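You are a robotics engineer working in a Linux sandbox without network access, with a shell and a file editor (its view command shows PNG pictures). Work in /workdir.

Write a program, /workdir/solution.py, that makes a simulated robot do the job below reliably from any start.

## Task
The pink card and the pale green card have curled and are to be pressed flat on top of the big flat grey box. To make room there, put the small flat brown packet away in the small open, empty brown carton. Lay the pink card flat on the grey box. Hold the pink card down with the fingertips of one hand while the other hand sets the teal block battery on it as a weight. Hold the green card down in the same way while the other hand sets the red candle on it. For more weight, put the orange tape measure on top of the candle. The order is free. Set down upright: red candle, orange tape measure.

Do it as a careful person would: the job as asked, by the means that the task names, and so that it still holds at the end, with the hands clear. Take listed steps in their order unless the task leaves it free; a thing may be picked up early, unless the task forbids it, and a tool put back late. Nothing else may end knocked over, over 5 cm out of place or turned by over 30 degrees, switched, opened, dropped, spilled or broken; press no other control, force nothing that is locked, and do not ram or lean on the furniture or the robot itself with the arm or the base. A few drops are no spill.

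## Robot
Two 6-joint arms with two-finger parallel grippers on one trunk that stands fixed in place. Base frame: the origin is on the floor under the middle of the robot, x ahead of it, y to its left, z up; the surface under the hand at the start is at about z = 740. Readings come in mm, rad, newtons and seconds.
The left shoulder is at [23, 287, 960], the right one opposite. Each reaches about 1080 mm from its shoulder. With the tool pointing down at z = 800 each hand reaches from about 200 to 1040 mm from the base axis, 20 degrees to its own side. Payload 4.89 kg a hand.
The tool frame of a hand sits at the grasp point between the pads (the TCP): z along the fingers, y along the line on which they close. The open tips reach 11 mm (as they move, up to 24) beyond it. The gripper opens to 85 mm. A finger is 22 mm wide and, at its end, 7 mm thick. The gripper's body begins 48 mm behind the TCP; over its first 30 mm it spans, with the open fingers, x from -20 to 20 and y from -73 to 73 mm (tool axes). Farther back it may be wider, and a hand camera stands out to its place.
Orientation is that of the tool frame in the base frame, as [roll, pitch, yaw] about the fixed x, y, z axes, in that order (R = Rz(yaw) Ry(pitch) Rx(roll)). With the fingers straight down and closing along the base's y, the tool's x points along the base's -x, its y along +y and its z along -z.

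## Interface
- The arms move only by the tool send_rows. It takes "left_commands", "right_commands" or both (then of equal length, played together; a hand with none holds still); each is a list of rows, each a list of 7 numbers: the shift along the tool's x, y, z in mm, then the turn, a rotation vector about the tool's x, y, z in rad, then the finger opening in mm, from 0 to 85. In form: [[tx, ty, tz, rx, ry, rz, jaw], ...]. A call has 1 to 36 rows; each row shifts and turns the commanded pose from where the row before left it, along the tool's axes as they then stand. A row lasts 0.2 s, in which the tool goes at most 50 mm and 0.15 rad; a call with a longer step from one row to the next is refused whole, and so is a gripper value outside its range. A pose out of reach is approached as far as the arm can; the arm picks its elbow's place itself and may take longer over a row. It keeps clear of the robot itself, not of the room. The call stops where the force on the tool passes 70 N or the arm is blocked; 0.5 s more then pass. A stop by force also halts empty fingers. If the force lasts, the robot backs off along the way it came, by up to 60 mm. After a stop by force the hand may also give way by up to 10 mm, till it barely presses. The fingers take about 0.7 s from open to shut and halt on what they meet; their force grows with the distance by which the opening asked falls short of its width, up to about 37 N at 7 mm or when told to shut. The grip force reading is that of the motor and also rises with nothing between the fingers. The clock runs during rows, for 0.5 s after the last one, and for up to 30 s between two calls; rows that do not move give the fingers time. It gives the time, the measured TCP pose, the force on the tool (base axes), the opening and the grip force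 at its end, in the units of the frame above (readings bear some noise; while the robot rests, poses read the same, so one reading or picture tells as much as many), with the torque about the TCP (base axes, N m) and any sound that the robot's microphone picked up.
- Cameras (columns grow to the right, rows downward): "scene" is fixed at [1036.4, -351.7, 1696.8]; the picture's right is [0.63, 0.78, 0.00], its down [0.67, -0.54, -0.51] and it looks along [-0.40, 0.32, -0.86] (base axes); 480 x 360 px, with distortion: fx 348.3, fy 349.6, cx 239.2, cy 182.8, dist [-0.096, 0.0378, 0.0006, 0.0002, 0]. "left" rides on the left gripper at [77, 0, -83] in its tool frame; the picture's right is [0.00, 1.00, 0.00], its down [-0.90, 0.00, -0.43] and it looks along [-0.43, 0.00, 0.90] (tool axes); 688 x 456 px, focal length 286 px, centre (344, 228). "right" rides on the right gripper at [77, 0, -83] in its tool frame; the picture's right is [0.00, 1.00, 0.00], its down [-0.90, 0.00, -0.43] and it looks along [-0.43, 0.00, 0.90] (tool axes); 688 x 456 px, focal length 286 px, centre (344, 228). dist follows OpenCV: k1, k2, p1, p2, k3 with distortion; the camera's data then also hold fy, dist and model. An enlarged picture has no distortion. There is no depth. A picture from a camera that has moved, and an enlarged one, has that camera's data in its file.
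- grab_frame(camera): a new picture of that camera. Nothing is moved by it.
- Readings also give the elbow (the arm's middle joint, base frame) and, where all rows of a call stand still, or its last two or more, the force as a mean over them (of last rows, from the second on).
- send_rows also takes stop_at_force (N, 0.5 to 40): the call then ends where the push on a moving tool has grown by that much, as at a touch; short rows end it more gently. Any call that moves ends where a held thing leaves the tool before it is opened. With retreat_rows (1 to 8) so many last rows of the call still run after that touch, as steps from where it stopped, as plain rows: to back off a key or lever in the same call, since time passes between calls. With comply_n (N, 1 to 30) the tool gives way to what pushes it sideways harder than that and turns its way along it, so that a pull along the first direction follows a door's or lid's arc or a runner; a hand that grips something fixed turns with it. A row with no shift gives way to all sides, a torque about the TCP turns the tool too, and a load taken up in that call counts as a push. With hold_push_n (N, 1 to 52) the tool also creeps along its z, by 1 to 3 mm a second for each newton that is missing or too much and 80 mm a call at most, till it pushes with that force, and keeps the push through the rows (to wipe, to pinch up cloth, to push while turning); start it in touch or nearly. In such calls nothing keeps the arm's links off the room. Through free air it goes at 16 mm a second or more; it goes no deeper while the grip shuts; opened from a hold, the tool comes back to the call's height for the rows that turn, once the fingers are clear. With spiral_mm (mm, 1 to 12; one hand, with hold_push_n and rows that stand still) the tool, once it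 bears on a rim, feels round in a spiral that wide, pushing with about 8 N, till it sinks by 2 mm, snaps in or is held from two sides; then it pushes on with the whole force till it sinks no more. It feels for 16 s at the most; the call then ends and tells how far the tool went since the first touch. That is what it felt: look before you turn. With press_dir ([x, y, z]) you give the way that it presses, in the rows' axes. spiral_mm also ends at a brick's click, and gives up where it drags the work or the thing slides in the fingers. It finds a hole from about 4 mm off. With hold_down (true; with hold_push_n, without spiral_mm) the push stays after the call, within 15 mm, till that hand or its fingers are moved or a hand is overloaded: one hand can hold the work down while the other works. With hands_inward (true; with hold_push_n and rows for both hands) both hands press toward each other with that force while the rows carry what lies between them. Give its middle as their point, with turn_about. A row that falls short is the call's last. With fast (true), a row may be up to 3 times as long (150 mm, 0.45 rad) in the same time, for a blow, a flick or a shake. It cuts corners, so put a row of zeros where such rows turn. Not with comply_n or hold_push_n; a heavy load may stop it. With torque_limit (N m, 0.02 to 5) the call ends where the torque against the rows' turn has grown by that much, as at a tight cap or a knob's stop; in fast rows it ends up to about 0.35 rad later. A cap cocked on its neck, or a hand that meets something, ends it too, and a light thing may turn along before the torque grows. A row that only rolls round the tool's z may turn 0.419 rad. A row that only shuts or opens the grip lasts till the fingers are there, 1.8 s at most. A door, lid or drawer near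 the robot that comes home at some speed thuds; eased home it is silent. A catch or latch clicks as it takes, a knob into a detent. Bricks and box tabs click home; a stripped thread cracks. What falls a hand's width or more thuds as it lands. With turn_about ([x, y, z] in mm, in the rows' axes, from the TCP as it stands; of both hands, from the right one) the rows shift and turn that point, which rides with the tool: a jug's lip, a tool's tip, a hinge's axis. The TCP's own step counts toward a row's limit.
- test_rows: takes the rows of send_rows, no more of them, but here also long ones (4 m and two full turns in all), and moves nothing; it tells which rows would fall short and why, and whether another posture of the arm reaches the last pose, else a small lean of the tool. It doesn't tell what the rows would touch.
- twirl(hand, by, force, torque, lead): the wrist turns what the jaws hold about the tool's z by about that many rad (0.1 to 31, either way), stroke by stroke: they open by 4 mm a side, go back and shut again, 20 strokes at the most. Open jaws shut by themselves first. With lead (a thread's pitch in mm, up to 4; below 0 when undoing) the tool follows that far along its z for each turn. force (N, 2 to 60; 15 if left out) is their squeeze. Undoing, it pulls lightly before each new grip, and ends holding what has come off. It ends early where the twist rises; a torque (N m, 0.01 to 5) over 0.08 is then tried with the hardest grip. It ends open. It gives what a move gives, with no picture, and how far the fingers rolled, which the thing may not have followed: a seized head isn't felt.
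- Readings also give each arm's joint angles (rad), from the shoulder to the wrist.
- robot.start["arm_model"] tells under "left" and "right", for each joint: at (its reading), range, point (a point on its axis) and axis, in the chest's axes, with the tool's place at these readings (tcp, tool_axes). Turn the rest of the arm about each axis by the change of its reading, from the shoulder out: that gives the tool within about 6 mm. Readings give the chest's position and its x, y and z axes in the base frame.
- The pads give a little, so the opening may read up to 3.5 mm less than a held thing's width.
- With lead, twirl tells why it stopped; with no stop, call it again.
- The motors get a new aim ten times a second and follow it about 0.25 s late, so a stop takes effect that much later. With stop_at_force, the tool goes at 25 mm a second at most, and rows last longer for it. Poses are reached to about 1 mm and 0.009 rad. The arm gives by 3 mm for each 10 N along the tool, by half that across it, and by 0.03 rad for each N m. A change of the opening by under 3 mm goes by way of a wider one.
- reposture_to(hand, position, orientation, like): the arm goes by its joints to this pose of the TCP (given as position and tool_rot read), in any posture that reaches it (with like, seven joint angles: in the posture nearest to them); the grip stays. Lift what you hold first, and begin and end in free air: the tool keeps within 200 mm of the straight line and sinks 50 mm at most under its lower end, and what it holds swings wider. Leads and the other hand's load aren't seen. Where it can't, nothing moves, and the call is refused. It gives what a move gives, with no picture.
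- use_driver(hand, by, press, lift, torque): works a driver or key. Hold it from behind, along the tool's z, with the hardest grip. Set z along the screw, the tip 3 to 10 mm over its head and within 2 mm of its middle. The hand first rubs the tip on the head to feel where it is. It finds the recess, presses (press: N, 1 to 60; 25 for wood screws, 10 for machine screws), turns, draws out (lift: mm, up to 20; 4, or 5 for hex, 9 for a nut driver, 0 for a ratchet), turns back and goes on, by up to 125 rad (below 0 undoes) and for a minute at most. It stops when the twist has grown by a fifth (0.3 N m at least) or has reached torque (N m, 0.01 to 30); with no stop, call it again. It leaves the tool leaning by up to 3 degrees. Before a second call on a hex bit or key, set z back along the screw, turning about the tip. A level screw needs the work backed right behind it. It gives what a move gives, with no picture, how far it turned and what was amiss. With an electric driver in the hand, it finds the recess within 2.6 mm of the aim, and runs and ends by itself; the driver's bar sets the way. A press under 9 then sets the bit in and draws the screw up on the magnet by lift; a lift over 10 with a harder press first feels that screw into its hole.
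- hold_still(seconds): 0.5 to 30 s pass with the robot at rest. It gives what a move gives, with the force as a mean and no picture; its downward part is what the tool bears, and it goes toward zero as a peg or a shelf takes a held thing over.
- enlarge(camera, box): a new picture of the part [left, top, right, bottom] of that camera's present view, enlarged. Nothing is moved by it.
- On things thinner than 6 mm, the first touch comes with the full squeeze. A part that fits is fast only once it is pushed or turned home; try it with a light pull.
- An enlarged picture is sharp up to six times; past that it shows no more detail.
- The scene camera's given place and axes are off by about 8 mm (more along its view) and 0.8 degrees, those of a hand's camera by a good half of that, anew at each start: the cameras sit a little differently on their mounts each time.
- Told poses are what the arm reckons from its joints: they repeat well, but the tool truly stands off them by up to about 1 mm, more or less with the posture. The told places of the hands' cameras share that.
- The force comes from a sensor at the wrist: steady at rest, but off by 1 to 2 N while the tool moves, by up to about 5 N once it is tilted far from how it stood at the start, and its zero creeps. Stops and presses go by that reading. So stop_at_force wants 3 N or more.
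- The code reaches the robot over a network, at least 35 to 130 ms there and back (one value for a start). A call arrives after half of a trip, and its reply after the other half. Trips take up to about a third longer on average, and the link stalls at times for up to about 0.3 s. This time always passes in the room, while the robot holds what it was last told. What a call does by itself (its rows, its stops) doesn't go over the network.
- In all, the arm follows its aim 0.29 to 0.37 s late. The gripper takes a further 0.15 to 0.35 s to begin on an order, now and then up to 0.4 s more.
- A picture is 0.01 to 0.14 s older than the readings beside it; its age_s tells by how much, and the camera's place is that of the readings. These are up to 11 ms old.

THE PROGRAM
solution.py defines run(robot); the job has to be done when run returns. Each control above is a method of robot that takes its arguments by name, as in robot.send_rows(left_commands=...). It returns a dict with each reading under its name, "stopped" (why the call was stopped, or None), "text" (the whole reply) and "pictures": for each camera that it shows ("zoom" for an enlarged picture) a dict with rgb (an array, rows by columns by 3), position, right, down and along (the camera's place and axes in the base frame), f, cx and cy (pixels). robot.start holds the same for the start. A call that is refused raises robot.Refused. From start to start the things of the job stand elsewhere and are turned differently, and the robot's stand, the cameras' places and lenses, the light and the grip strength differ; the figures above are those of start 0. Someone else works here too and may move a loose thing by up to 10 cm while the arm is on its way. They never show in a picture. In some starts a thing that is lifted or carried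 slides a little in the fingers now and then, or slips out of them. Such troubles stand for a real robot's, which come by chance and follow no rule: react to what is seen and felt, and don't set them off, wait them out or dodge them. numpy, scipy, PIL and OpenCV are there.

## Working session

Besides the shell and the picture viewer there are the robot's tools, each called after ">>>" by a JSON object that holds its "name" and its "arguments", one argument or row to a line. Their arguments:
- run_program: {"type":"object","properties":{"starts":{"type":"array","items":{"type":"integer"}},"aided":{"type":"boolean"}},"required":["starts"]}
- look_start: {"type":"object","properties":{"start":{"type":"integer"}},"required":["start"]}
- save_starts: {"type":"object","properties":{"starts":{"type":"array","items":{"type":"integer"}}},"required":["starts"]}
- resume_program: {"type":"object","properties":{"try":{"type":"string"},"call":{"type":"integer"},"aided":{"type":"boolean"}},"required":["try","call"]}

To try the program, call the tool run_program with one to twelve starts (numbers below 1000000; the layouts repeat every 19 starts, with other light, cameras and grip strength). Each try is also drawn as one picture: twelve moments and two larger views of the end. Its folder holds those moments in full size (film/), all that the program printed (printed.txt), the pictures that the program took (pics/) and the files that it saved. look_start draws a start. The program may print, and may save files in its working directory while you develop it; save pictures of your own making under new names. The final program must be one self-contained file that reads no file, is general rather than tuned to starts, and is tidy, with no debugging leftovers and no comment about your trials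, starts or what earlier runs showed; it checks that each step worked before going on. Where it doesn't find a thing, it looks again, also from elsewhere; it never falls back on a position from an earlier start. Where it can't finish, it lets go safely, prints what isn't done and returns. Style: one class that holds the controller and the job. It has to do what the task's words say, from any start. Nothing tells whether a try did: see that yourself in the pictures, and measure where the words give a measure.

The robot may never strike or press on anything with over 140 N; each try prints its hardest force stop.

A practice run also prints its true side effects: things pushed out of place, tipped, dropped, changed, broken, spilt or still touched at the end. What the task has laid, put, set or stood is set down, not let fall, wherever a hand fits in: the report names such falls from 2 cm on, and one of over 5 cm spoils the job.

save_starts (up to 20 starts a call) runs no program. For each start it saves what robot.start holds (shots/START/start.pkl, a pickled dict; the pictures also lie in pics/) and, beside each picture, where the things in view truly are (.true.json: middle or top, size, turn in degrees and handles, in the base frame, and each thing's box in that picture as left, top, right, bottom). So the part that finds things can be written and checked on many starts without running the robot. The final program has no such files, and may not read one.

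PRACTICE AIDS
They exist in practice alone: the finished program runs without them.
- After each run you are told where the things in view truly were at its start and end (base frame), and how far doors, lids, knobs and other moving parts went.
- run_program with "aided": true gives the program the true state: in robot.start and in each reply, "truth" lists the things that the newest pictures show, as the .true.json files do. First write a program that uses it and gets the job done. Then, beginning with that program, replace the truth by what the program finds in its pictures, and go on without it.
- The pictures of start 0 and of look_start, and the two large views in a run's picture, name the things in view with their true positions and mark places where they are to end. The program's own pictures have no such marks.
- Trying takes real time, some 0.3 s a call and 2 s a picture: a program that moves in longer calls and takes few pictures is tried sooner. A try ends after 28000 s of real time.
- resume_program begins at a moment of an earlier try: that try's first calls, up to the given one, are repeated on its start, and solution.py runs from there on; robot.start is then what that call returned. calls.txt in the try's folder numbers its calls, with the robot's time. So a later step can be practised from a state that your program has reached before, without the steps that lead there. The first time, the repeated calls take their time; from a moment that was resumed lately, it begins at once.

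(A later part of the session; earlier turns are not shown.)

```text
truly, at the start (base frame, mm): flat packet middle [852.0, 11.0, 839.0], turned -84.0 degrees; small brown carton inside top [760.0, -360.0, 744.0], turned 0.0 degrees; index card middle [635.0, -100.0, 852.0], turned 0.0 degrees; box of napkin rings middle [912.0, 18.0, 785.0], turned 6.0 degrees; teal nine volt battery middle [620.0, 360.0, 748.0], turned -90.0 degrees; green index card middle [982.0, -45.0, 830.0], turned -84.0 degrees; red pillar candle middle [745.0, 273.0, 775.0], turned -8.0 degrees; orange tape measure middle [903.0, -221.0, 774.0], turned -164.0 degrees; small white box front flap middle [550.0, 209.0, 864.0], turned to 92.0 degrees (shut 0.0, open 150.0); small brown carton left flap middle [696.0, -360.0, 885.0], turned to 100.1 degrees (shut 0.0, open 150.0); small white box middle [595.0, 215.0, 782.0], turned -82.0 degrees; recipe tin lid middle [645.0, -100.0, 843.0], turned to -0.0 degrees (shut 0.0, open 100.0); sewing machine hand wheel middle [815.0, 391.0, 980.0], turned to -0.0 degrees (shut 0.0, open 360.0); sewing machine winder spindle middle [790.0, 454.0, 1046.0], turned to -0.0 degrees (shut 0.0, open 360.0); sewing machine bobbin winder middle [790.0, 462.0, 1043.0], slid to 0.0 (shut 0.0, open 12.0); sewing machine power switch middle [772.0, 395.0, 825.0], slid to 0.0 (shut 0.0, open 14.0)
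truly, at the end (base frame, mm): flat packet middle [760.0, -411.0, 775.0], turned 180.0 degrees; small brown carton inside top [760.0, -360.0, 744.0], turned 0.0 degrees; index card middle [848.0, 73.0, 831.0], turned 10.0 degrees; box of napkin rings middle [912.0, 18.0, 785.0], turned 6.0 degrees; teal nine volt battery middle [861.0, 75.0, 841.0], turned -170.0 degrees; green index card middle [981.0, -45.0, 830.0], turned -83.0 degrees; red pillar candle middle [979.0, -30.0, 866.0], turned -166.0 degrees; orange tape measure middle [979.0, -30.0, 935.0], turned -54.0 degrees; computer tower disc tray middle [676.0, -615.0, 1064.0], slid to 0.0 (shut 0.0, open 140.0); computer tower eject button middle [619.0, -671.0, 1042.0], slid to -0.0 (shut 0.0, open 3.0); sewing machine winder spindle middle [790.0, 454.0, 1046.0], turned to -0.0 degrees (shut 0.0, open 360.0); sewing machine bobbin winder middle [790.0, 462.0, 1043.0], slid to 0.0 (shut 0.0, open 12.0); sewing machine stitch dial middle [737.0, 473.0, 980.0], turned to 0.0 degrees (shut 0.0, open 144.0); computer tower power button middle [617.0, -616.0, 920.0], slid to -0.0 (shut 0.0, open 3.0); sewing machine hand wheel middle [815.0, 391.0, 980.0], turned to -0.0 degrees (shut 0.0, open 360.0); small brown carton left flap middle [695.0, -360.0, 885.0], turned to 100.1 degrees (shut 0.0, open 150.0)
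truly, parts that move: small white box front flap turns from 0 (shut) to 150 (open) degrees: 92 at the start, 92 to 92 on the way, 92 at the end; small brown carton left flap turns from 0 (shut) to 150 (open) degrees: 100.1 at the start, 100.1 to 100.1 on the way, 100.1 at the end; recipe tin lid turns from 0 (shut) to 100 (open) degrees: -0 at the start, -0 to -0 on the way, -0 at the end; sewing machine hand wheel turns from 0 (shut) to 360 (open) degrees: -0 at the start, -0 to -0 on the way, -0 at the end; sewing machine winder spindle turns from 0 (shut) to 360 (open) degrees: -0 at the start, -0 to -0 on the way, -0 at the end; sewing machine bobbin winder slides from 0 (shut) to 12 (open) mm: 0 at the start, 0 to 0 on the way, 0 at the end; sewing machine power switch slides from 0 (shut) to 14 (open) mm: 0 at the start, 0 to 0 on the way, 0 at the end; sewing machine stitch dial turns from 0 (shut) to 144 (open) degrees: 0 at the start, 0 to 0 on the way, 0 at the end
The job is done.

start 52: the program ran to its end; ended at 381 s after 196 calls; force stops 0; side effects: none; picture: runs/010_start52/film.png
truly, at the start (base frame, mm): flat packet middle [715.0, -269.0, 839.0], turned 99.0 degrees; index card middle [385.0, -350.0, 852.0], turned 0.0 degrees; box of napkin rings middle [656.0, -279.0, 785.0], turned -171.0 degrees; teal nine volt battery middle [370.0, 110.0, 748.0], turned -90.0 degrees; green index card middle [584.0, -220.0, 830.0], turned 99.0 degrees; red pillar candle middle [725.0, 139.0, 775.0], turned 151.0 degrees; orange tape measure middle [705.0, -577.0, 774.0], turned -15.0 degrees; sewing machine hand wheel middle [565.0, 141.0, 980.0], turned to -0.0 degrees (shut 0.0, open 360.0); sewing machine winder spindle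 middle [540.0, 204.0, 1046.0], turned to -0.0 degrees (shut 0.0, open 360.0); sewing machine bobbin winder middle [540.0, 212.0, 1043.0], slid to 0.0 (shut 0.0, open 12.0); recipe tin lid middle [395.0, -350.0, 843.0], turned to -0.0 degrees (shut 0.0, open 100.0); sewing machine stitch dial middle [487.0, 223.0, 980.0], turned to 0.0 degrees (shut 0.0, open 144.0); small brown carton left flap middle [446.0, -610.0, 885.0], turned to 100.1 degrees (shut 0.0, open 150.0); sewing machine reverse button middle [497.0, 181.0, 875.0], slid to -0.0 (shut 0.0, open 3.0); recipe tin middle [400.0, -350.0, 790.0], turned -90.0 degrees; small white box front flap middle [300.0, -41.0, 864.0], turned to 92.0 degrees (shut 0.0, open 150.0)
truly, at the end (base frame, mm): flat packet middle [510.0, -617.0, 775.0], turned 180.0 degrees; small brown carton inside top [510.0, -610.0, 744.0], turned 0.0 degrees; index card middle [604.0, -342.0, 831.0], turned 6.0 degrees; box of napkin rings middle [656.0, -279.0, 785.0], turned -171.0 degrees; teal nine volt battery middle [619.0, -343.0, 841.0], turned -24.0 degrees; green index card middle [584.0, -220.0, 830.0], turned 99.0 degrees; red pillar candle middle [587.0, -232.0, 866.0], turned -156.0 degrees; orange tape measure middle [587.0, -230.0, 935.0], turned 25.0 degrees; small brown carton left flap middle [446.0, -610.0, 885.0], turned to 100.1 degrees (shut 0.0, open 150.0); recipe tin lid middle [395.0, -350.0, 843.0], turned to -0.0 degrees (shut 0.0, open 100.0); sewing machine bobbin winder middle [540.0, 212.0, 1043.0], slid to 0.0 (shut 0.0, open 12.0); sewing machine presser foot lever middle [556.0, 544.0, 930.0], turned to 0.0 degrees (shut 0.0, open 50.0); sewing machine winder spindle middle [540.0, 204.0, 1046.0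], turned to -0.0 degrees (shut 0.0, open 360.0); recipe tin middle [400.0, -350.0, 790.0], turned -90.0 degrees; small brown carton middle [510.0, -610.0, 790.0], turned 0.0 degrees; green shaker bottle middle [399.0, 700.0, 931.0], turned -80.0 degrees
truly, parts that move: sewing machine hand wheel turns from 0 (shut) to 360 (open) degrees: -0 at the start, -0 to -0 on the way, -0 at the end; sewing machine winder spindle turns from 0 (shut) to 360 (open) degrees: -0 at the start, -0 to -0 on the way, -0 at the end; sewing machine bobbin winder slides from 0 (shut) to 12 (open) mm: 0 at the start, 0 to 0 on the way, 0 at the end; recipe tin lid turns from 0 (shut) to 100 (open) degrees: -0 at the start, -0 to -0 on the way, -0 at the end; sewing machine stitch dial turns from 0 (shut) to 144 (open) degrees: 0 at the start, 0 to 0 on the way, 0 at the end; small brown carton left flap turns from 0 (shut) to 150 (open) degrees: 100.1 at the start, 100.1 to 100.1 on the way, 100.1 at the end; sewing machine reverse button slides from 0 (shut) to 3 (open) mm: -0 at the start, -0 to -0 on the way, -0 at the end; small white box front flap turns from 0 (shut) to 150 (open) degrees: 92 at the start, 92 to 92 on the way, 92 at the end
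there is no clear way to do the next step
there is no clear way to do the next step
The job is done.

start 54: the program ran to its end; ended at 319 s after 157 calls; force stops 0; side effects: none; picture: runs/010_start54/film.png
truly, at the start (base frame, mm): flat packet middle [810.0, 52.0, 839.0], turned 87.0 degrees; small brown carton inside top [510.0, -410.0, 744.0], turned 0.0 degrees; index card middle [385.0, -150.0, 852.0], turned 0.0 degrees; box of napkin rings middle [750.0, 55.0, 785.0], turned 177.0 degrees; teal nine volt battery middle [370.0, 310.0, 748.0], turned -90.0 degrees; green index card middle [692.0, 128.0, 830.0], turned 87.0 degrees; red pillar candle middle [632.0, 265.0, 775.0], turned 156.0 degrees; orange tape measure middle [525.0, -167.0, 774.0], turned -84.0 degrees; sewing machine hand wheel middle [565.0, 341.0, 980.0], turned to -0.0 degrees (shut 0.0, open 360.0); sewing machine winder spindle middle [540.0, 404.0, 1046.0], turned to -0.0 degrees (shut 0.0, open 360.0); sewing machine bobbin winder middle [540.0, 412.0, 1043.0], slid to 0.0 (shut 0.0, open 12.0); sewing machine stitch dial middle [487.0, 423.0, 980.0], turned to 0.0 degrees (shut 0.0, open 144.0); recipe tin lid middle [395.0, -150.0, 843.0], turned to -0.0 degrees (shut 0.0, open 100.0); sewing machine reverse button middle [497.0, 381.0, 875.0], slid to -0.0 (shut 0.0, open 3.0); sewing machine start and stop button middle [494.0, 426.0, 875.0], slid to -0.0 (shut 0.0, open 3.0); sewing machine power switch middle [522.0, 345.0, 825.0], slid to 0.0 (shut 0.0, open 14.0)
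truly, at the end (base frame, mm): flat packet middle [510.0, -397.0, 775.0], turned 0.0 degrees; small brown carton inside top [510.0, -410.0, 744.0], turned 0.0 degrees; index card middle [786.0, 20.0, 831.0], turned 29.0 degrees; box of napkin rings middle [750.0, 55.0, 785.0], turned 177.0 degrees; teal nine volt battery middle [799.0, 27.0, 841.0], turned -152.0 degrees; green index card middle [692.0, 128.0, 830.0], turned 87.0 degrees; red pillar candle middle [690.0, 139.0, 866.0], turned 153.0 degrees; orange tape measure middle [691.0, 138.0, 935.0], turned -168.0 degrees; sewing machine winder spindle middle [540.0, 404.0, 1046.0], turned to -0.0 degrees (shut 0.0, open 360.0); sewing machine bobbin winder middle [540.0, 412.0, 1043.0], slid to 0.0 (shut 0.0, open 12.0); sewing machine hand wheel middle [565.0, 341.0, 980.0], turned to -0.0 degrees (shut 0.0, open 360.0); small brown carton left flap middle [446.0, -410.0, 885.0], turned to 100.1 degrees (shut 0.0, open 150.0); sewing machine middle [544.0, 546.0, 908.0], turned -86.0 degrees; computer tower middle [577.0, -662.0, 928.0], turned -89.0 degrees; sewing machine presser foot middle [542.0, 675.0, 865.0], slid to 0.0 (shut 0.0, open 10.0)
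truly, parts that move: sewing machine hand wheel turns from 0 (shut) to 360 (open) degrees: -0 at the start, -0 to -0 on the way, -0 at the end; sewing machine winder spindle turns from 0 (shut) to 360 (open) degrees: -0 at the start, -0 to -0 on the way, -0 at the end; sewing machine bobbin winder slides from 0 (shut) to 12 (open) mm: 0 at the start, 0 to 0 on the way, 0 at the end; sewing machine stitch dial turns from 0 (shut) to 144 (open) degrees: 0 at the start, 0 to 0 on the way, 0 at the end; recipe tin lid turns from 0 (shut) to 100 (open) degrees: -0 at the start, -0 to -0 on the way, -0 at the end; sewing machine reverse button slides from 0 (shut) to 3 (open) mm: -0 at the start, -0 to -0 on the way, -0 at the end; sewing machine start and stop button slides from 0 (shut) to 3 (open) mm: -0 at the start, -0 to -0 on the way, -0 at the end; sewing machine power switch slides from 0 (shut) to 14 (open) mm: 0 at the start, 0 to 0 on the way, 0 at the end
The job is done.
```

```bash
cd /workdir; ls; ls runs | tail -20; wc -l dev/core.py; sed -n 1,400p dev/core.py
```

```text
dev
pics
runs
shots
solution.py
start0
008_start30
008_start31
008_start33
008_start34
008_start35
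008_start36
008_start37
009_start34
010_start38
010_start39
010_start40
010_start41
010_start43
010_start45
010_start46
010_start47
010_start49
010_start51
010_start52
010_start54
1536 dev/core.py
"""Presses two cards flat on the grey box under weights, after clearing the box.

Lengths are in mm, angles in rad, poses are 4 x 4 matrices in the base frame.
"""
from functools import cache, partial
from itertools import islice, product
from operator import itemgetter

import cv2
import numpy as np
from scipy import ndimage
from scipy.optimize import least_squares
from scipy.spatial import cKDTree
from scipy.spatial.transform import Rotation

inv, norm, deg = np.linalg.inv, np.linalg.norm, np.radians
COST = itemgetter(0)

# The robot: link lengths, the stand, and the balls (x, y, z, radius) that enclose each link.
SIDE = {"left": 1, "right": -1}
OTHER = {"left": "right", "right": "left"}
SHOULDER = np.array([60.0, 420.0, 960.0])
UPPER_ARM, FOREARM, WRIST_OFFSET, WRIST, HAND = 425.0, 392.0, 134.0, 100.0, 242.0
STAND = [((40, 0, 760), (240, 1100, 76)), ((10, 0, 1300), (50, 50, 1100))]
SHOULDER_BALLS = [(0, 0, -110, 68), (0, 0, -50, 62), (0, 0, 5, 64), (0, -70, 0, 62), (0, -150, 0, 64)]
UPPER_BALLS = [(0, -138, z, 50) for z in range(70, 400, 71)] + [(0, -150, 425, 64), (0, -70, 425, 60)]
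FORE_BALLS = ([(0, -7, 0, 60)] + [(0, -7, z, 45) for z in range(56, 350, 56)]
              + [(0, 12, 392, 46), (0, -30, 392, 45), (0, -80, 392, 43)])
WRIST_BALLS = [(-18, 0, 0, 46), (45, 0, 0, 44)]
HAND_BALLS = [(0, 0, -260, 46), (0, 0, -212, 44), (0, 0, -165, 44), (0, 0, -120, 44),
              (0, 18, -76, 24), (0, -18, -76, 24), (52, 0, -108, 14), (82, 0, -94, 23)]
SHOULDER_END, UPPER_END, FORE_END, ARM, FINGERS = np.cumsum(
    [len(part) for part in (SHOULDER_BALLS, UPPER_BALLS, FORE_BALLS, WRIST_BALLS, HAND_BALLS)])
PADS = 12
TIGHTEST_ELBOW, TIGHTEST_WRIST = 2.77, 2.5
FINGER_HALF_WIDTH = 11.0
CAMERA = np.array([77.0, 0.0, -83.0])
DOWN = np.diag([-1.0, 1.0, -1.0, 1.0])

# The things: size (long, across, high), corner radius, and ranges of hue, saturation and brightness.
TABLE = 740.0
BOX, CARTON, WALL = np.array([300.0, 260.0, 90.0]), np.array([200.0, 110.0, 100.0]), 4.0
BOX_TOP, CARTON_RIM = TABLE + BOX[2], TABLE + CARTON[2]
THINGS = {
    "packet": dict(size=(105, 60, 18), round=0, colour=((20, 40), (0.22, 0.60), (0.55, 9))),
    "pink card": dict(size=(127, 76, 2), round=0, colour=((-110, -12), (0.16, 0.60), (0.50, 9))),
    "green card": dict(size=(127, 76, 1), round=0, colour=((110, 200), (0.06, 0.24), (0.50, 9))),
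    "battery": dict(size=(45, 26, 17), round=2, colour=((168, 212), (0.22, 1), (0.25, 9))),
    "candle": dict(size=(60, 60, 70), round=2, colour=((-20, 12), (0.42, 1), (0.15, 9))),
    "tape measure": dict(size=(60, 35, 68), round=11, colour=((18, 42), (0.60, 1), (0.38, 9))),
}
CARTON_INSIDE = ((12, 44), (0.50, 1), (0.06, 0.55))
BASES = {"battery": "pink card", "candle": "green card", "tape measure": "candle"}
RIM_POINTS = 48
TRIES = 6
DARING = (1.0, 1.3, 1.7, 2.2)

# Where a hand looks from to map the table: x, y to its own side, z, forward tilt and turn in degrees.
SURVEY = [(450, 220, 1290, -15, 0), (360, 290, 1320, -10, -20), (460, 370, 1290, -15, 15),
          (380, 460, 1320, -5, -10), (480, 550, 1300, -5, 10), (590, 540, 1320, 15, 0),
          (710, 470, 1300, 25, -20), (620, 380, 1320, 20, 10), (740, 290, 1300, 25, -10),
          (620, 210, 1300, 10, -25)]
MAP_ORIGIN, MAP_SHAPE, MAP_CELL = np.array([200.0, -1200.0, 740.0]), (144, 300, 70), 8.0


def shift(x=0.0, y=0.0, z=0.0):
    """Pure shifts; the arguments may be arrays."""
    offset = np.stack(np.broadcast_arrays(x, y, z), -1)
    pose = np.zeros(offset.shape[:-1] + (4, 4)) + np.eye(4)
    pose[..., :3, 3] = offset
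    return pose


def turn(axis, angle):
    """Pure turns about axis 0, 1 or 2; the angle may be an array."""
    pose = np.zeros(np.shape(angle) + (4, 4)) + np.eye(4)
    i, j = (axis + 1) % 3, (axis + 2) % 3
    pose[..., i, i] = pose[..., j, j] = np.cos(angle)
    pose[..., j, i], pose[..., i, j] = np.sin(angle), -np.sin(angle)
    return pose


def screw(six):
    """The pose given by a shift and a rotation vector."""
    pose = shift(*six[:3])
    pose[:3, :3] = Rotation.from_rotvec(six[3:]).as_matrix()
    return pose


def pointing(yaw, tilt):
    """Tool axes with a level closing line and the fingers tilted from straight down toward yaw."""
    return turn(2, yaw) @ turn(1, -np.asarray(tilt)) @ DOWN


def place(pose, points):
    """Points given in the frame of a pose (or of many poses), in the base frame."""
    return np.asarray(points) @ np.swapaxes(pose[..., :3, :3], -1, -2) + pose[..., None, :3, 3]


def combinations(*values):
    """Every combination of the values, as one flat array for each argument."""
    return [a.ravel() for a in np.meshgrid(*values, indexing="ij")]


def box_distance(points, pose, size):
    """Signed distance from points to a box."""
    beyond = np.abs((points - pose[:3, 3]) @ pose[:3, :3]) - np.asarray(size) / 2
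    return norm(np.maximum(beyond, 0), axis=-1) + np.minimum(beyond.max(-1), 0)


def ball_distance(balls, others):
    """For each ball, the gap to the nearest of the others."""
    a, b = balls[..., :3], np.swapaxes(others, -1, -2)
    squared = (a * a).sum(-1, keepdims=True) - 2 * a @ b[..., :3, :] + (b[..., :3, :] ** 2).sum(-2, keepdims=True)
    return (np.sqrt(np.maximum(squared, 0)) - b[..., 3:, :]).min(-1) - balls[..., 3]


def screened(eye, points, solids):
    """Which points are hidden from an eye by one of the boxes."""
    poses, sizes = (np.array(part, float) for part in zip(*solids))
    start = place(inv(poses), [eye])
    way, half = place(inv(poses), points) - start + 1e-9, sizes[:, None] / 2 + 2
    faces = np.array([-half - start, half - start]) / way
    enter, leave = faces.min(0).max(-1), faces.max(0).min(-1)
    return ((enter < leave) & (leave > 0) & (enter < 1 - 10 / norm(way, axis=-1))).any(0)


def bulky(balls):
    """An arm's balls with the wide berth that the robot gives its elbow."""
    balls = balls.copy()
    balls[..., UPPER_END - 2:UPPER_END + 1, 3] += 25
    return balls


def fingertip(gap):
    """How far the fingertips reach beyond the TCP at an opening."""
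    return np.sqrt(57.15 ** 2 - (gap / 2 - 4.9) ** 2) - 32.6


def way_in(name):
    """How far the tool goes along the fingers as it comes to a thing or leaves it."""
    return 39 + 0.55 * THINGS[name]["size"][2]


@cache
def corners(name):
    """Points whose convex hull is the thing, in its own frame."""
    half, radius = np.array(THINGS[name]["size"]) / 2, THINGS[name]["round"]
    if name == "candle":
        angle, z = combinations(np.arange(24) * np.pi / 12, [1 - half[2], half[2] - 1])
        return np.stack([half[0] * np.cos(angle), half[0] * np.sin(angle), z], -1)
    signs = np.array(list(product((-1, 1), repeat=3)))
    if not radius:
        return signs * half
    outward = np.array(list(product((0, 1), repeat=3))[1:])
    return (signs[:, None] * (half - radius + radius * outward / norm(outward, axis=1)[:, None])).reshape(-1, 3)


def stance(name, pose):
    """For a thing that rests on any of its sides: level axes in its own frame, and its size along them."""
    up = np.abs(pose[2, :3]).argmax()
    level = np.eye(4)[:, [(up + 1) % 3, (up + 2) % 3, up, 3]] @ np.diag([1, *[np.sign(pose[2, up])] * 2, 1])
    return level, np.abs(THINGS[name]["size"] @ level[:3, :3])


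class CardPresser:
    """Controls both arms and does the job. A step that goes wrong raises RuntimeError."""

    def __init__(self, robot):
        self.robot = robot
        self.reading = dict(robot.start)
        self.limits = {hand: np.delete(robot.start["arm_model"][hand]["range"], 2, axis=0) for hand in SIDE}
        for limits in self.limits.values():
            limits[2, 1], limits[4] = TIGHTEST_ELBOW, (-TIGHTEST_WRIST, TIGHTEST_WRIST)
        self.snags = {hand: [] for hand in SIDE}
        self.jaw = {hand: 85.0 for hand in SIDE}
        self.held = {hand: None for hand in SIDE}
        self.mount = {hand: np.eye(4) for hand in SIDE}
        self.white = {}
        self.at = {}
        self.origin = {}
        self.box = self.carton = self.clutter = None
        self.walls = []
        self.centre = np.array([450.0, 0.0])
        self.front = 300.0
        self.rounds = 0
        self.daring = 1.0
        self.done = set()

    # ---------------------------------------------------------------- the arms' geometry

    def tool(self, hand):
        pose = shift(*self.reading[hand + "_position"])
        pose[:3, :3] = Rotation.from_euler("xyz", self.reading[hand + "_tool_rot"]).as_matrix()
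        return pose

    def joints(self, hand):
        return np.delete(self.reading[hand + "_joint angles"], 2)

    def gap(self, hand):
        return float(np.clip(self.reading[hand + "_finger_gap"], 0, 85))

    @staticmethod
    def links(hand, q):
        """Poses of the shoulder, upper arm, forearm, wrist and tool."""
        side, q = SIDE[hand], np.moveaxis(q, -1, 0)
        shoulder = shift(*SHOULDER * (1, side, 1)) @ turn(2, -side * q[0])
        upper = shoulder @ turn(1, q[1])
        fore = upper @ shift(z=UPPER_ARM) @ turn(1, q[2])
        wrist = fore @ shift(0, -side * WRIST_OFFSET, FOREARM) @ turn(1, -q[3])
        flange = wrist @ shift(WRIST) @ turn(0, side * (q[4] - np.pi / 2)) @ turn(2, side * q[5])
        return shoulder, upper, fore, wrist, flange @ DOWN @ shift(z=HAND)

    @staticmethod
    def solve(hand, pose, flip=1):
        """Joint angles for tool poses, with the wrist bent one way (flip 1) or the other (-1); NaN out of reach."""
        side = SIDE[hand]
        x, y, z = np.moveaxis(pose[..., :3, 3] - HAND * pose[..., :3, 2] - SHOULDER * (1, side, 1), -1, 0)
        with np.errstate(invalid="ignore"):
            heading = np.arctan2(y, x) + side * np.arcsin(WRIST_OFFSET / np.hypot(x, y))
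            m = turn(2, -heading) @ pose @ DOWN
            pitch = np.arctan2(flip * m[..., 0, 2], flip * m[..., 2, 2])
            out = np.sqrt(x * x + y * y - WRIST_OFFSET ** 2) - WRIST * np.cos(pitch)
            up = z + WRIST * np.sin(pitch)
            elbow = np.arccos((out ** 2 + up ** 2 - UPPER_ARM ** 2 - FOREARM ** 2) / (2 * UPPER_ARM * FOREARM))
            lift = np.arctan2(out, up) - np.arctan2(FOREARM * np.sin(elbow), UPPER_ARM + FOREARM * np.cos(elbow))
            return np.stack([-side * heading, lift, elbow, (lift + elbow - pitch + 1.3) % (2 * np.pi) - 1.3,
                             flip * np.arccos(side * m[..., 1, 2]),
                             side * np.arctan2(flip * m[..., 1, 0], flip * m[..., 1, 1])], -1)

    @staticmethod
    def finger_balls(gap):
        """Balls round the finger linkages and, last, the pads, in the tool frame."""
        half, tip = gap / 2, fingertip(gap)
        swing = 0.718 - np.arcsin((half - 4.9) / 57.15)
        knuckle = np.array([0, 30.6 + 31.7 * np.cos(swing - 0.12), -84 + 31.7 * np.sin(swing - 0.12), 10])
        joint = np.array([0, half + 26, tip - 50, 11])
        links = [knuckle, (2 * knuckle + joint) / 3, (knuckle + 2 * joint) / 3, joint]
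        links += [(x, half + 8, tip - 46, 10) for x in (-10, 10)]
        links += [(x, half / 2 + 10, tip / 2 - 62, 10) for x in (-10, 10)]
        pads = [(x * (11 - r), half + r, tip - back, r) for x in (-1, 1) for back, r in ((4, 4), (16, 7), (30, 7))]
        return np.vstack([np.array(part) * (1, side, 1, 1) for part in (links, pads) for side in (-1, 1)])

    def balls(self, hand, q=None, gap=None):
        """Balls that enclose an arm, for one posture or many; by default as it stands."""
        frames = self.links(hand, self.joints(hand) if q is None else q)
        gripper = np.vstack([HAND_BALLS, self.finger_balls(self.gap(hand) if gap is None else gap)])
        parts = [np.array(part) * (1, SIDE[hand], 1, 1)
                 for part in (SHOULDER_BALLS, UPPER_BALLS, FORE_BALLS, WRIST_BALLS, gripper)]
        centres = np.concatenate([place(frame, part[:, :3]) for frame, part in zip(frames, parts)], -2)
        radii = np.broadcast_to(np.vstack(parts)[:, 3:], centres.shape[:-1] + (1,))
        return np.concatenate([centres, radii], -1)

    def load_balls(self, hand, q=None):
        """Balls on the outline of what the hand holds."""
        name, grasp = self.held[hand]
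        points = np.array(list(product((-0.47, 0, 0.47), repeat=3))) * THINGS[name]["size"]
        centres = place(self.links(hand, self.joints(hand) if q is None else q)[-1] @ inv(grasp), points)
        return np.concatenate([centres, np.full(centres.shape[:-1] + (1,), 4.0)], -1)

    def body(self, hand):
        """Balls round an arm as it stands, with its load."""
        return np.vstack([bulky(self.balls(hand))] + ([self.load_balls(hand)] if self.held[hand] else []))

    # ---------------------------------------------------------------- clearance

    def solids(self, things):
        """Poses and sizes of all that has a known shape."""
        box = [] if self.box is None else [(self.box @ shift(z=-BOX[2] / 2), BOX)]
        return (box + [(shift(*middle), size) for middle, size in STAND]
                + [(self.carton @ pose, size) for pose, size in self.walls]
                + [(pose, THINGS[name]["size"]) for name, pose in things.items()])

    def without(self, name):
        return {other: pose for other, pose in self.at.items() if other != name}

    def room(self, balls, things=None):
        """Gaps from balls to the mapped clutter, and to the surfaces whose shape is known.

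        Tall clutter counts as taller still, since thin parts on its top escape the map.
        """
        points, radii = balls[..., :3], balls[..., 3]
        cells = np.moveaxis((points - MAP_ORIGIN) / MAP_CELL, -1, 0)
        cells[2] -= np.interp(points[..., 2] - TABLE, (220, 300), (0, 40 / self.daring ** 2)) / MAP_CELL
        clutter = ndimage.map_coordinates(self.clutter, cells, order=1, mode="nearest")
        known = points[..., 2] - TABLE
        for pose, size in self.solids(self.at if things is None else things):
            near = (np.abs(points - pose[:3, 3]) < np.abs(pose[:3, :3]) @ size / 2 + 110).all(-1)
            known[near] = np.minimum(known[near], box_distance(points[near], pose, size))
        return clutter - radii, known - radii

    def self_room(self, hand, q):
        """How much farther than the robot demands the wrist and the open hand stay from their own arm."""
        balls = self.balls(hand, q, 85.0)
        outer = balls[:, FORE_END - 3:]
        return np.min([ball_distance(outer, balls[:, :SHOULDER_END]).min(1) - 38,
                       ball_distance(outer, balls[:, SHOULDER_END:UPPER_END]).min(1) - 30,
                       ball_distance(balls[:, ARM + 2:FINGERS], balls[:, UPPER_END:FORE_END - 3]).min(1) - 24], 0)

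    def risk(self, hand, q, gap, things=None, others=None, touch=False, spare=0.0, loaded=False):
        """How near each posture comes to anything: near 0 is roomy, 1 is tight.

        With touch the pads are meant to meet something; spare widens the margins.
        """
        balls, terms = self.balls(hand, q, gap)[:, :-PADS if touch else None], [-self.self_room(hand, q)[:, None] / 3]
        if loaded:
            load = self.load_balls(hand, q)
            terms.append((20 - ball_distance(load, balls[:, :FORE_END]).min(1, keepdims=True)) / 8)
            balls = np.hstack([balls, load])
        if others is not None:
            terms.append((18 + spare / 2 - ball_distance(bulky(balls), others).min(1, keepdims=True)) / 10)
        moving = balls[:, SHOULDER_END + 2:]
        size = np.clip(moving[0, :, 3], 4, 45)
        clutter, known = self.room(moving, things)
        terms += [(size / 8 + spare - clutter) / (6 + size / 3) + np.maximum(-3 - clutter, 0) / 5,
                  (np.minimum(0.75 * size - 4.5, 10) + spare - known) / (0.6 + size / 4)]
        return np.exp(np.minimum(3 * np.hstack(terms), 60)).sum(1) ** (1 / 3)

    def wariness(self, hand, q):
        """A cost for postures like those in which the arm has been stopped."""
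        return sum((8 * np.exp(-np.abs(q - snag).sum(-1) / 0.5) for snag in self.snags[hand]), np.zeros(q.shape[:-1]))

    def rate(self, hand, poses, gap, penalty=0.0, after=None, **how):
        """Rates runs of tool poses (step, option) that follow on a posture, each with the wrist bent both ways.

        Returns the usable ones, best first, as (cost, option, joint angles of each step).
        """
        penalty = np.broadcast_to(penalty, poses.shape[1])
        options = np.flatnonzero(penalty < np.inf)
        q = np.concatenate([self.solve(hand, poses[:, options], flip) for flip in (1, -1)], 1)
        options = np.tile(options, 2)
        low, high = self.limits[hand].T
        slack = np.minimum(q - low, high - q)
        slack[..., 2] = np.minimum(slack[..., 2], q[..., 2] - 0.2)
        slack[..., 4] = np.minimum(slack[..., 4], np.abs(q[..., 4]) - 0.25)
        slack = slack.min((0, 2))
        usable = np.flatnonzero((slack > 0.05) & (np.ptp(q, axis=0).max(-1) < 1.2))
        after = self.joints(hand) if after is None else after
        cost = (penalty[options] + 0.6 * np.exp(-slack / 0.15) + 0.04 * np.abs(q[0] - after).sum(-1)
                + 0.3 * (q[0, :, 4] < 0) + 0.4 * (q[0, :, 4] * after[4] < 0) + np.maximum(q[0, :, 0] - 0.5, 0))
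        worst = np.zeros(len(cost))
        for step in q[::-1]:
            if len(usable):
                worst[usable] = np.maximum(worst[usable], self.risk(hand, step[usable], gap, **how))
                usable = usable[worst[usable] < 1.5 * self.daring]
        cost += 2 * worst * (1 + worst) + self.wariness(hand, q).max(0)
        return [(cost[i], options[i], q[:, i]) for i in usable[np.argsort(cost[usable])]]

    # ---------------------------------------------------------------- moving

    def rows(self, hand, poses):
        steps = inv(np.concatenate([self.tool(hand)[None], poses[:-1]])) @ poses
        return np.c_[steps[:, :3, 3], Rotation.from_matrix(steps[:, :3, :3]).as_rotvec(),
                     np.full(len(steps), self.jaw[hand])]

    def send(self, paths, **options):
        """Moves the hands through the poses given for each; returns why it was stopped, or None."""
        for first in range(0, len(next(iter(paths.values()))), 35):
            part = {hand: poses[max(first - 1, 0):first + 35] for hand, poses in paths.items()}
            lengths = {hand: norm(poses[-1, :3, 3] - self.tool(hand)[:3, 3]) for hand, poses in part.items()}
            reply = self.robot.send_rows(**{hand + "_commands": self.rows(hand, poses).tolist()
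                                            for hand, poses in part.items()}, **options)
            self.reading.update(reply)
            for hand in SIDE:
                self.check_load(hand, part.get(hand, self.tool(hand)[None]))
            if reply["stopped"]:
                return reply["stopped"]
            for hand, poses in part.items():
                if norm(poses[-1, :3, 3] - self.tool(hand)[:3, 3]) > 6 + 0.02 * lengths[hand]:
                    self.snag(hand, "it fell short")
        return None

    def snag(self, hand, reason):
        """Notes the posture in which an arm did not get on, and gives the step up."""
        self.snags[hand].append(self.joints(hand))
        raise RuntimeError(f"the {hand} arm did not arrive: {reason}")

    def gripping(self, hand):
        return self.gap(hand) > self.jaw[hand] + 1.2

    def check_load(self, hand, path):
        """Notices a thing that has left the fingers, and takes it to lie under where they were a second before."""
        if self.held[hand] and not self.gripping(hand):
            (name, grasp), reached = self.held[hand], norm(path - self.tool(hand), axis=(1, 2)).argmin()
            spot = (path[max(reached - 6, 0)] @ inv(grasp))[:3, 3]
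            level = BOX_TOP if self.on_box(spot) else TABLE
            self.at[name], self.held[hand] = shift(*spot[:2], level + THINGS[name]["size"][2] / 2), None
            raise RuntimeError(f"the {name} slipped out of the fingers")

    def line(self, hand, goal, step=25.0, **options):
        """Moves the tool straight to a pose; returns why it was stopped, or None."""
        start = self.tool(hand)
        way = goal[:3, 3] - start[:3, 3]
        spin = Rotation.from_matrix(start[:3, :3].T @ goal[:3, :3]).as_rotvec()
        count = int(max(norm(way) / step, norm(spin) / 0.08)) + 1
        poses = [shift(*way * k) @ start @ screw(np.r_[0, 0, 0, spin * k]) for k in np.arange(1, count + 1) / count]
        return self.send({hand: np.array(poses)}, **options)

    def reach(self, hand, goal, step=25.0):
        """A straight move that has to arrive."""
```

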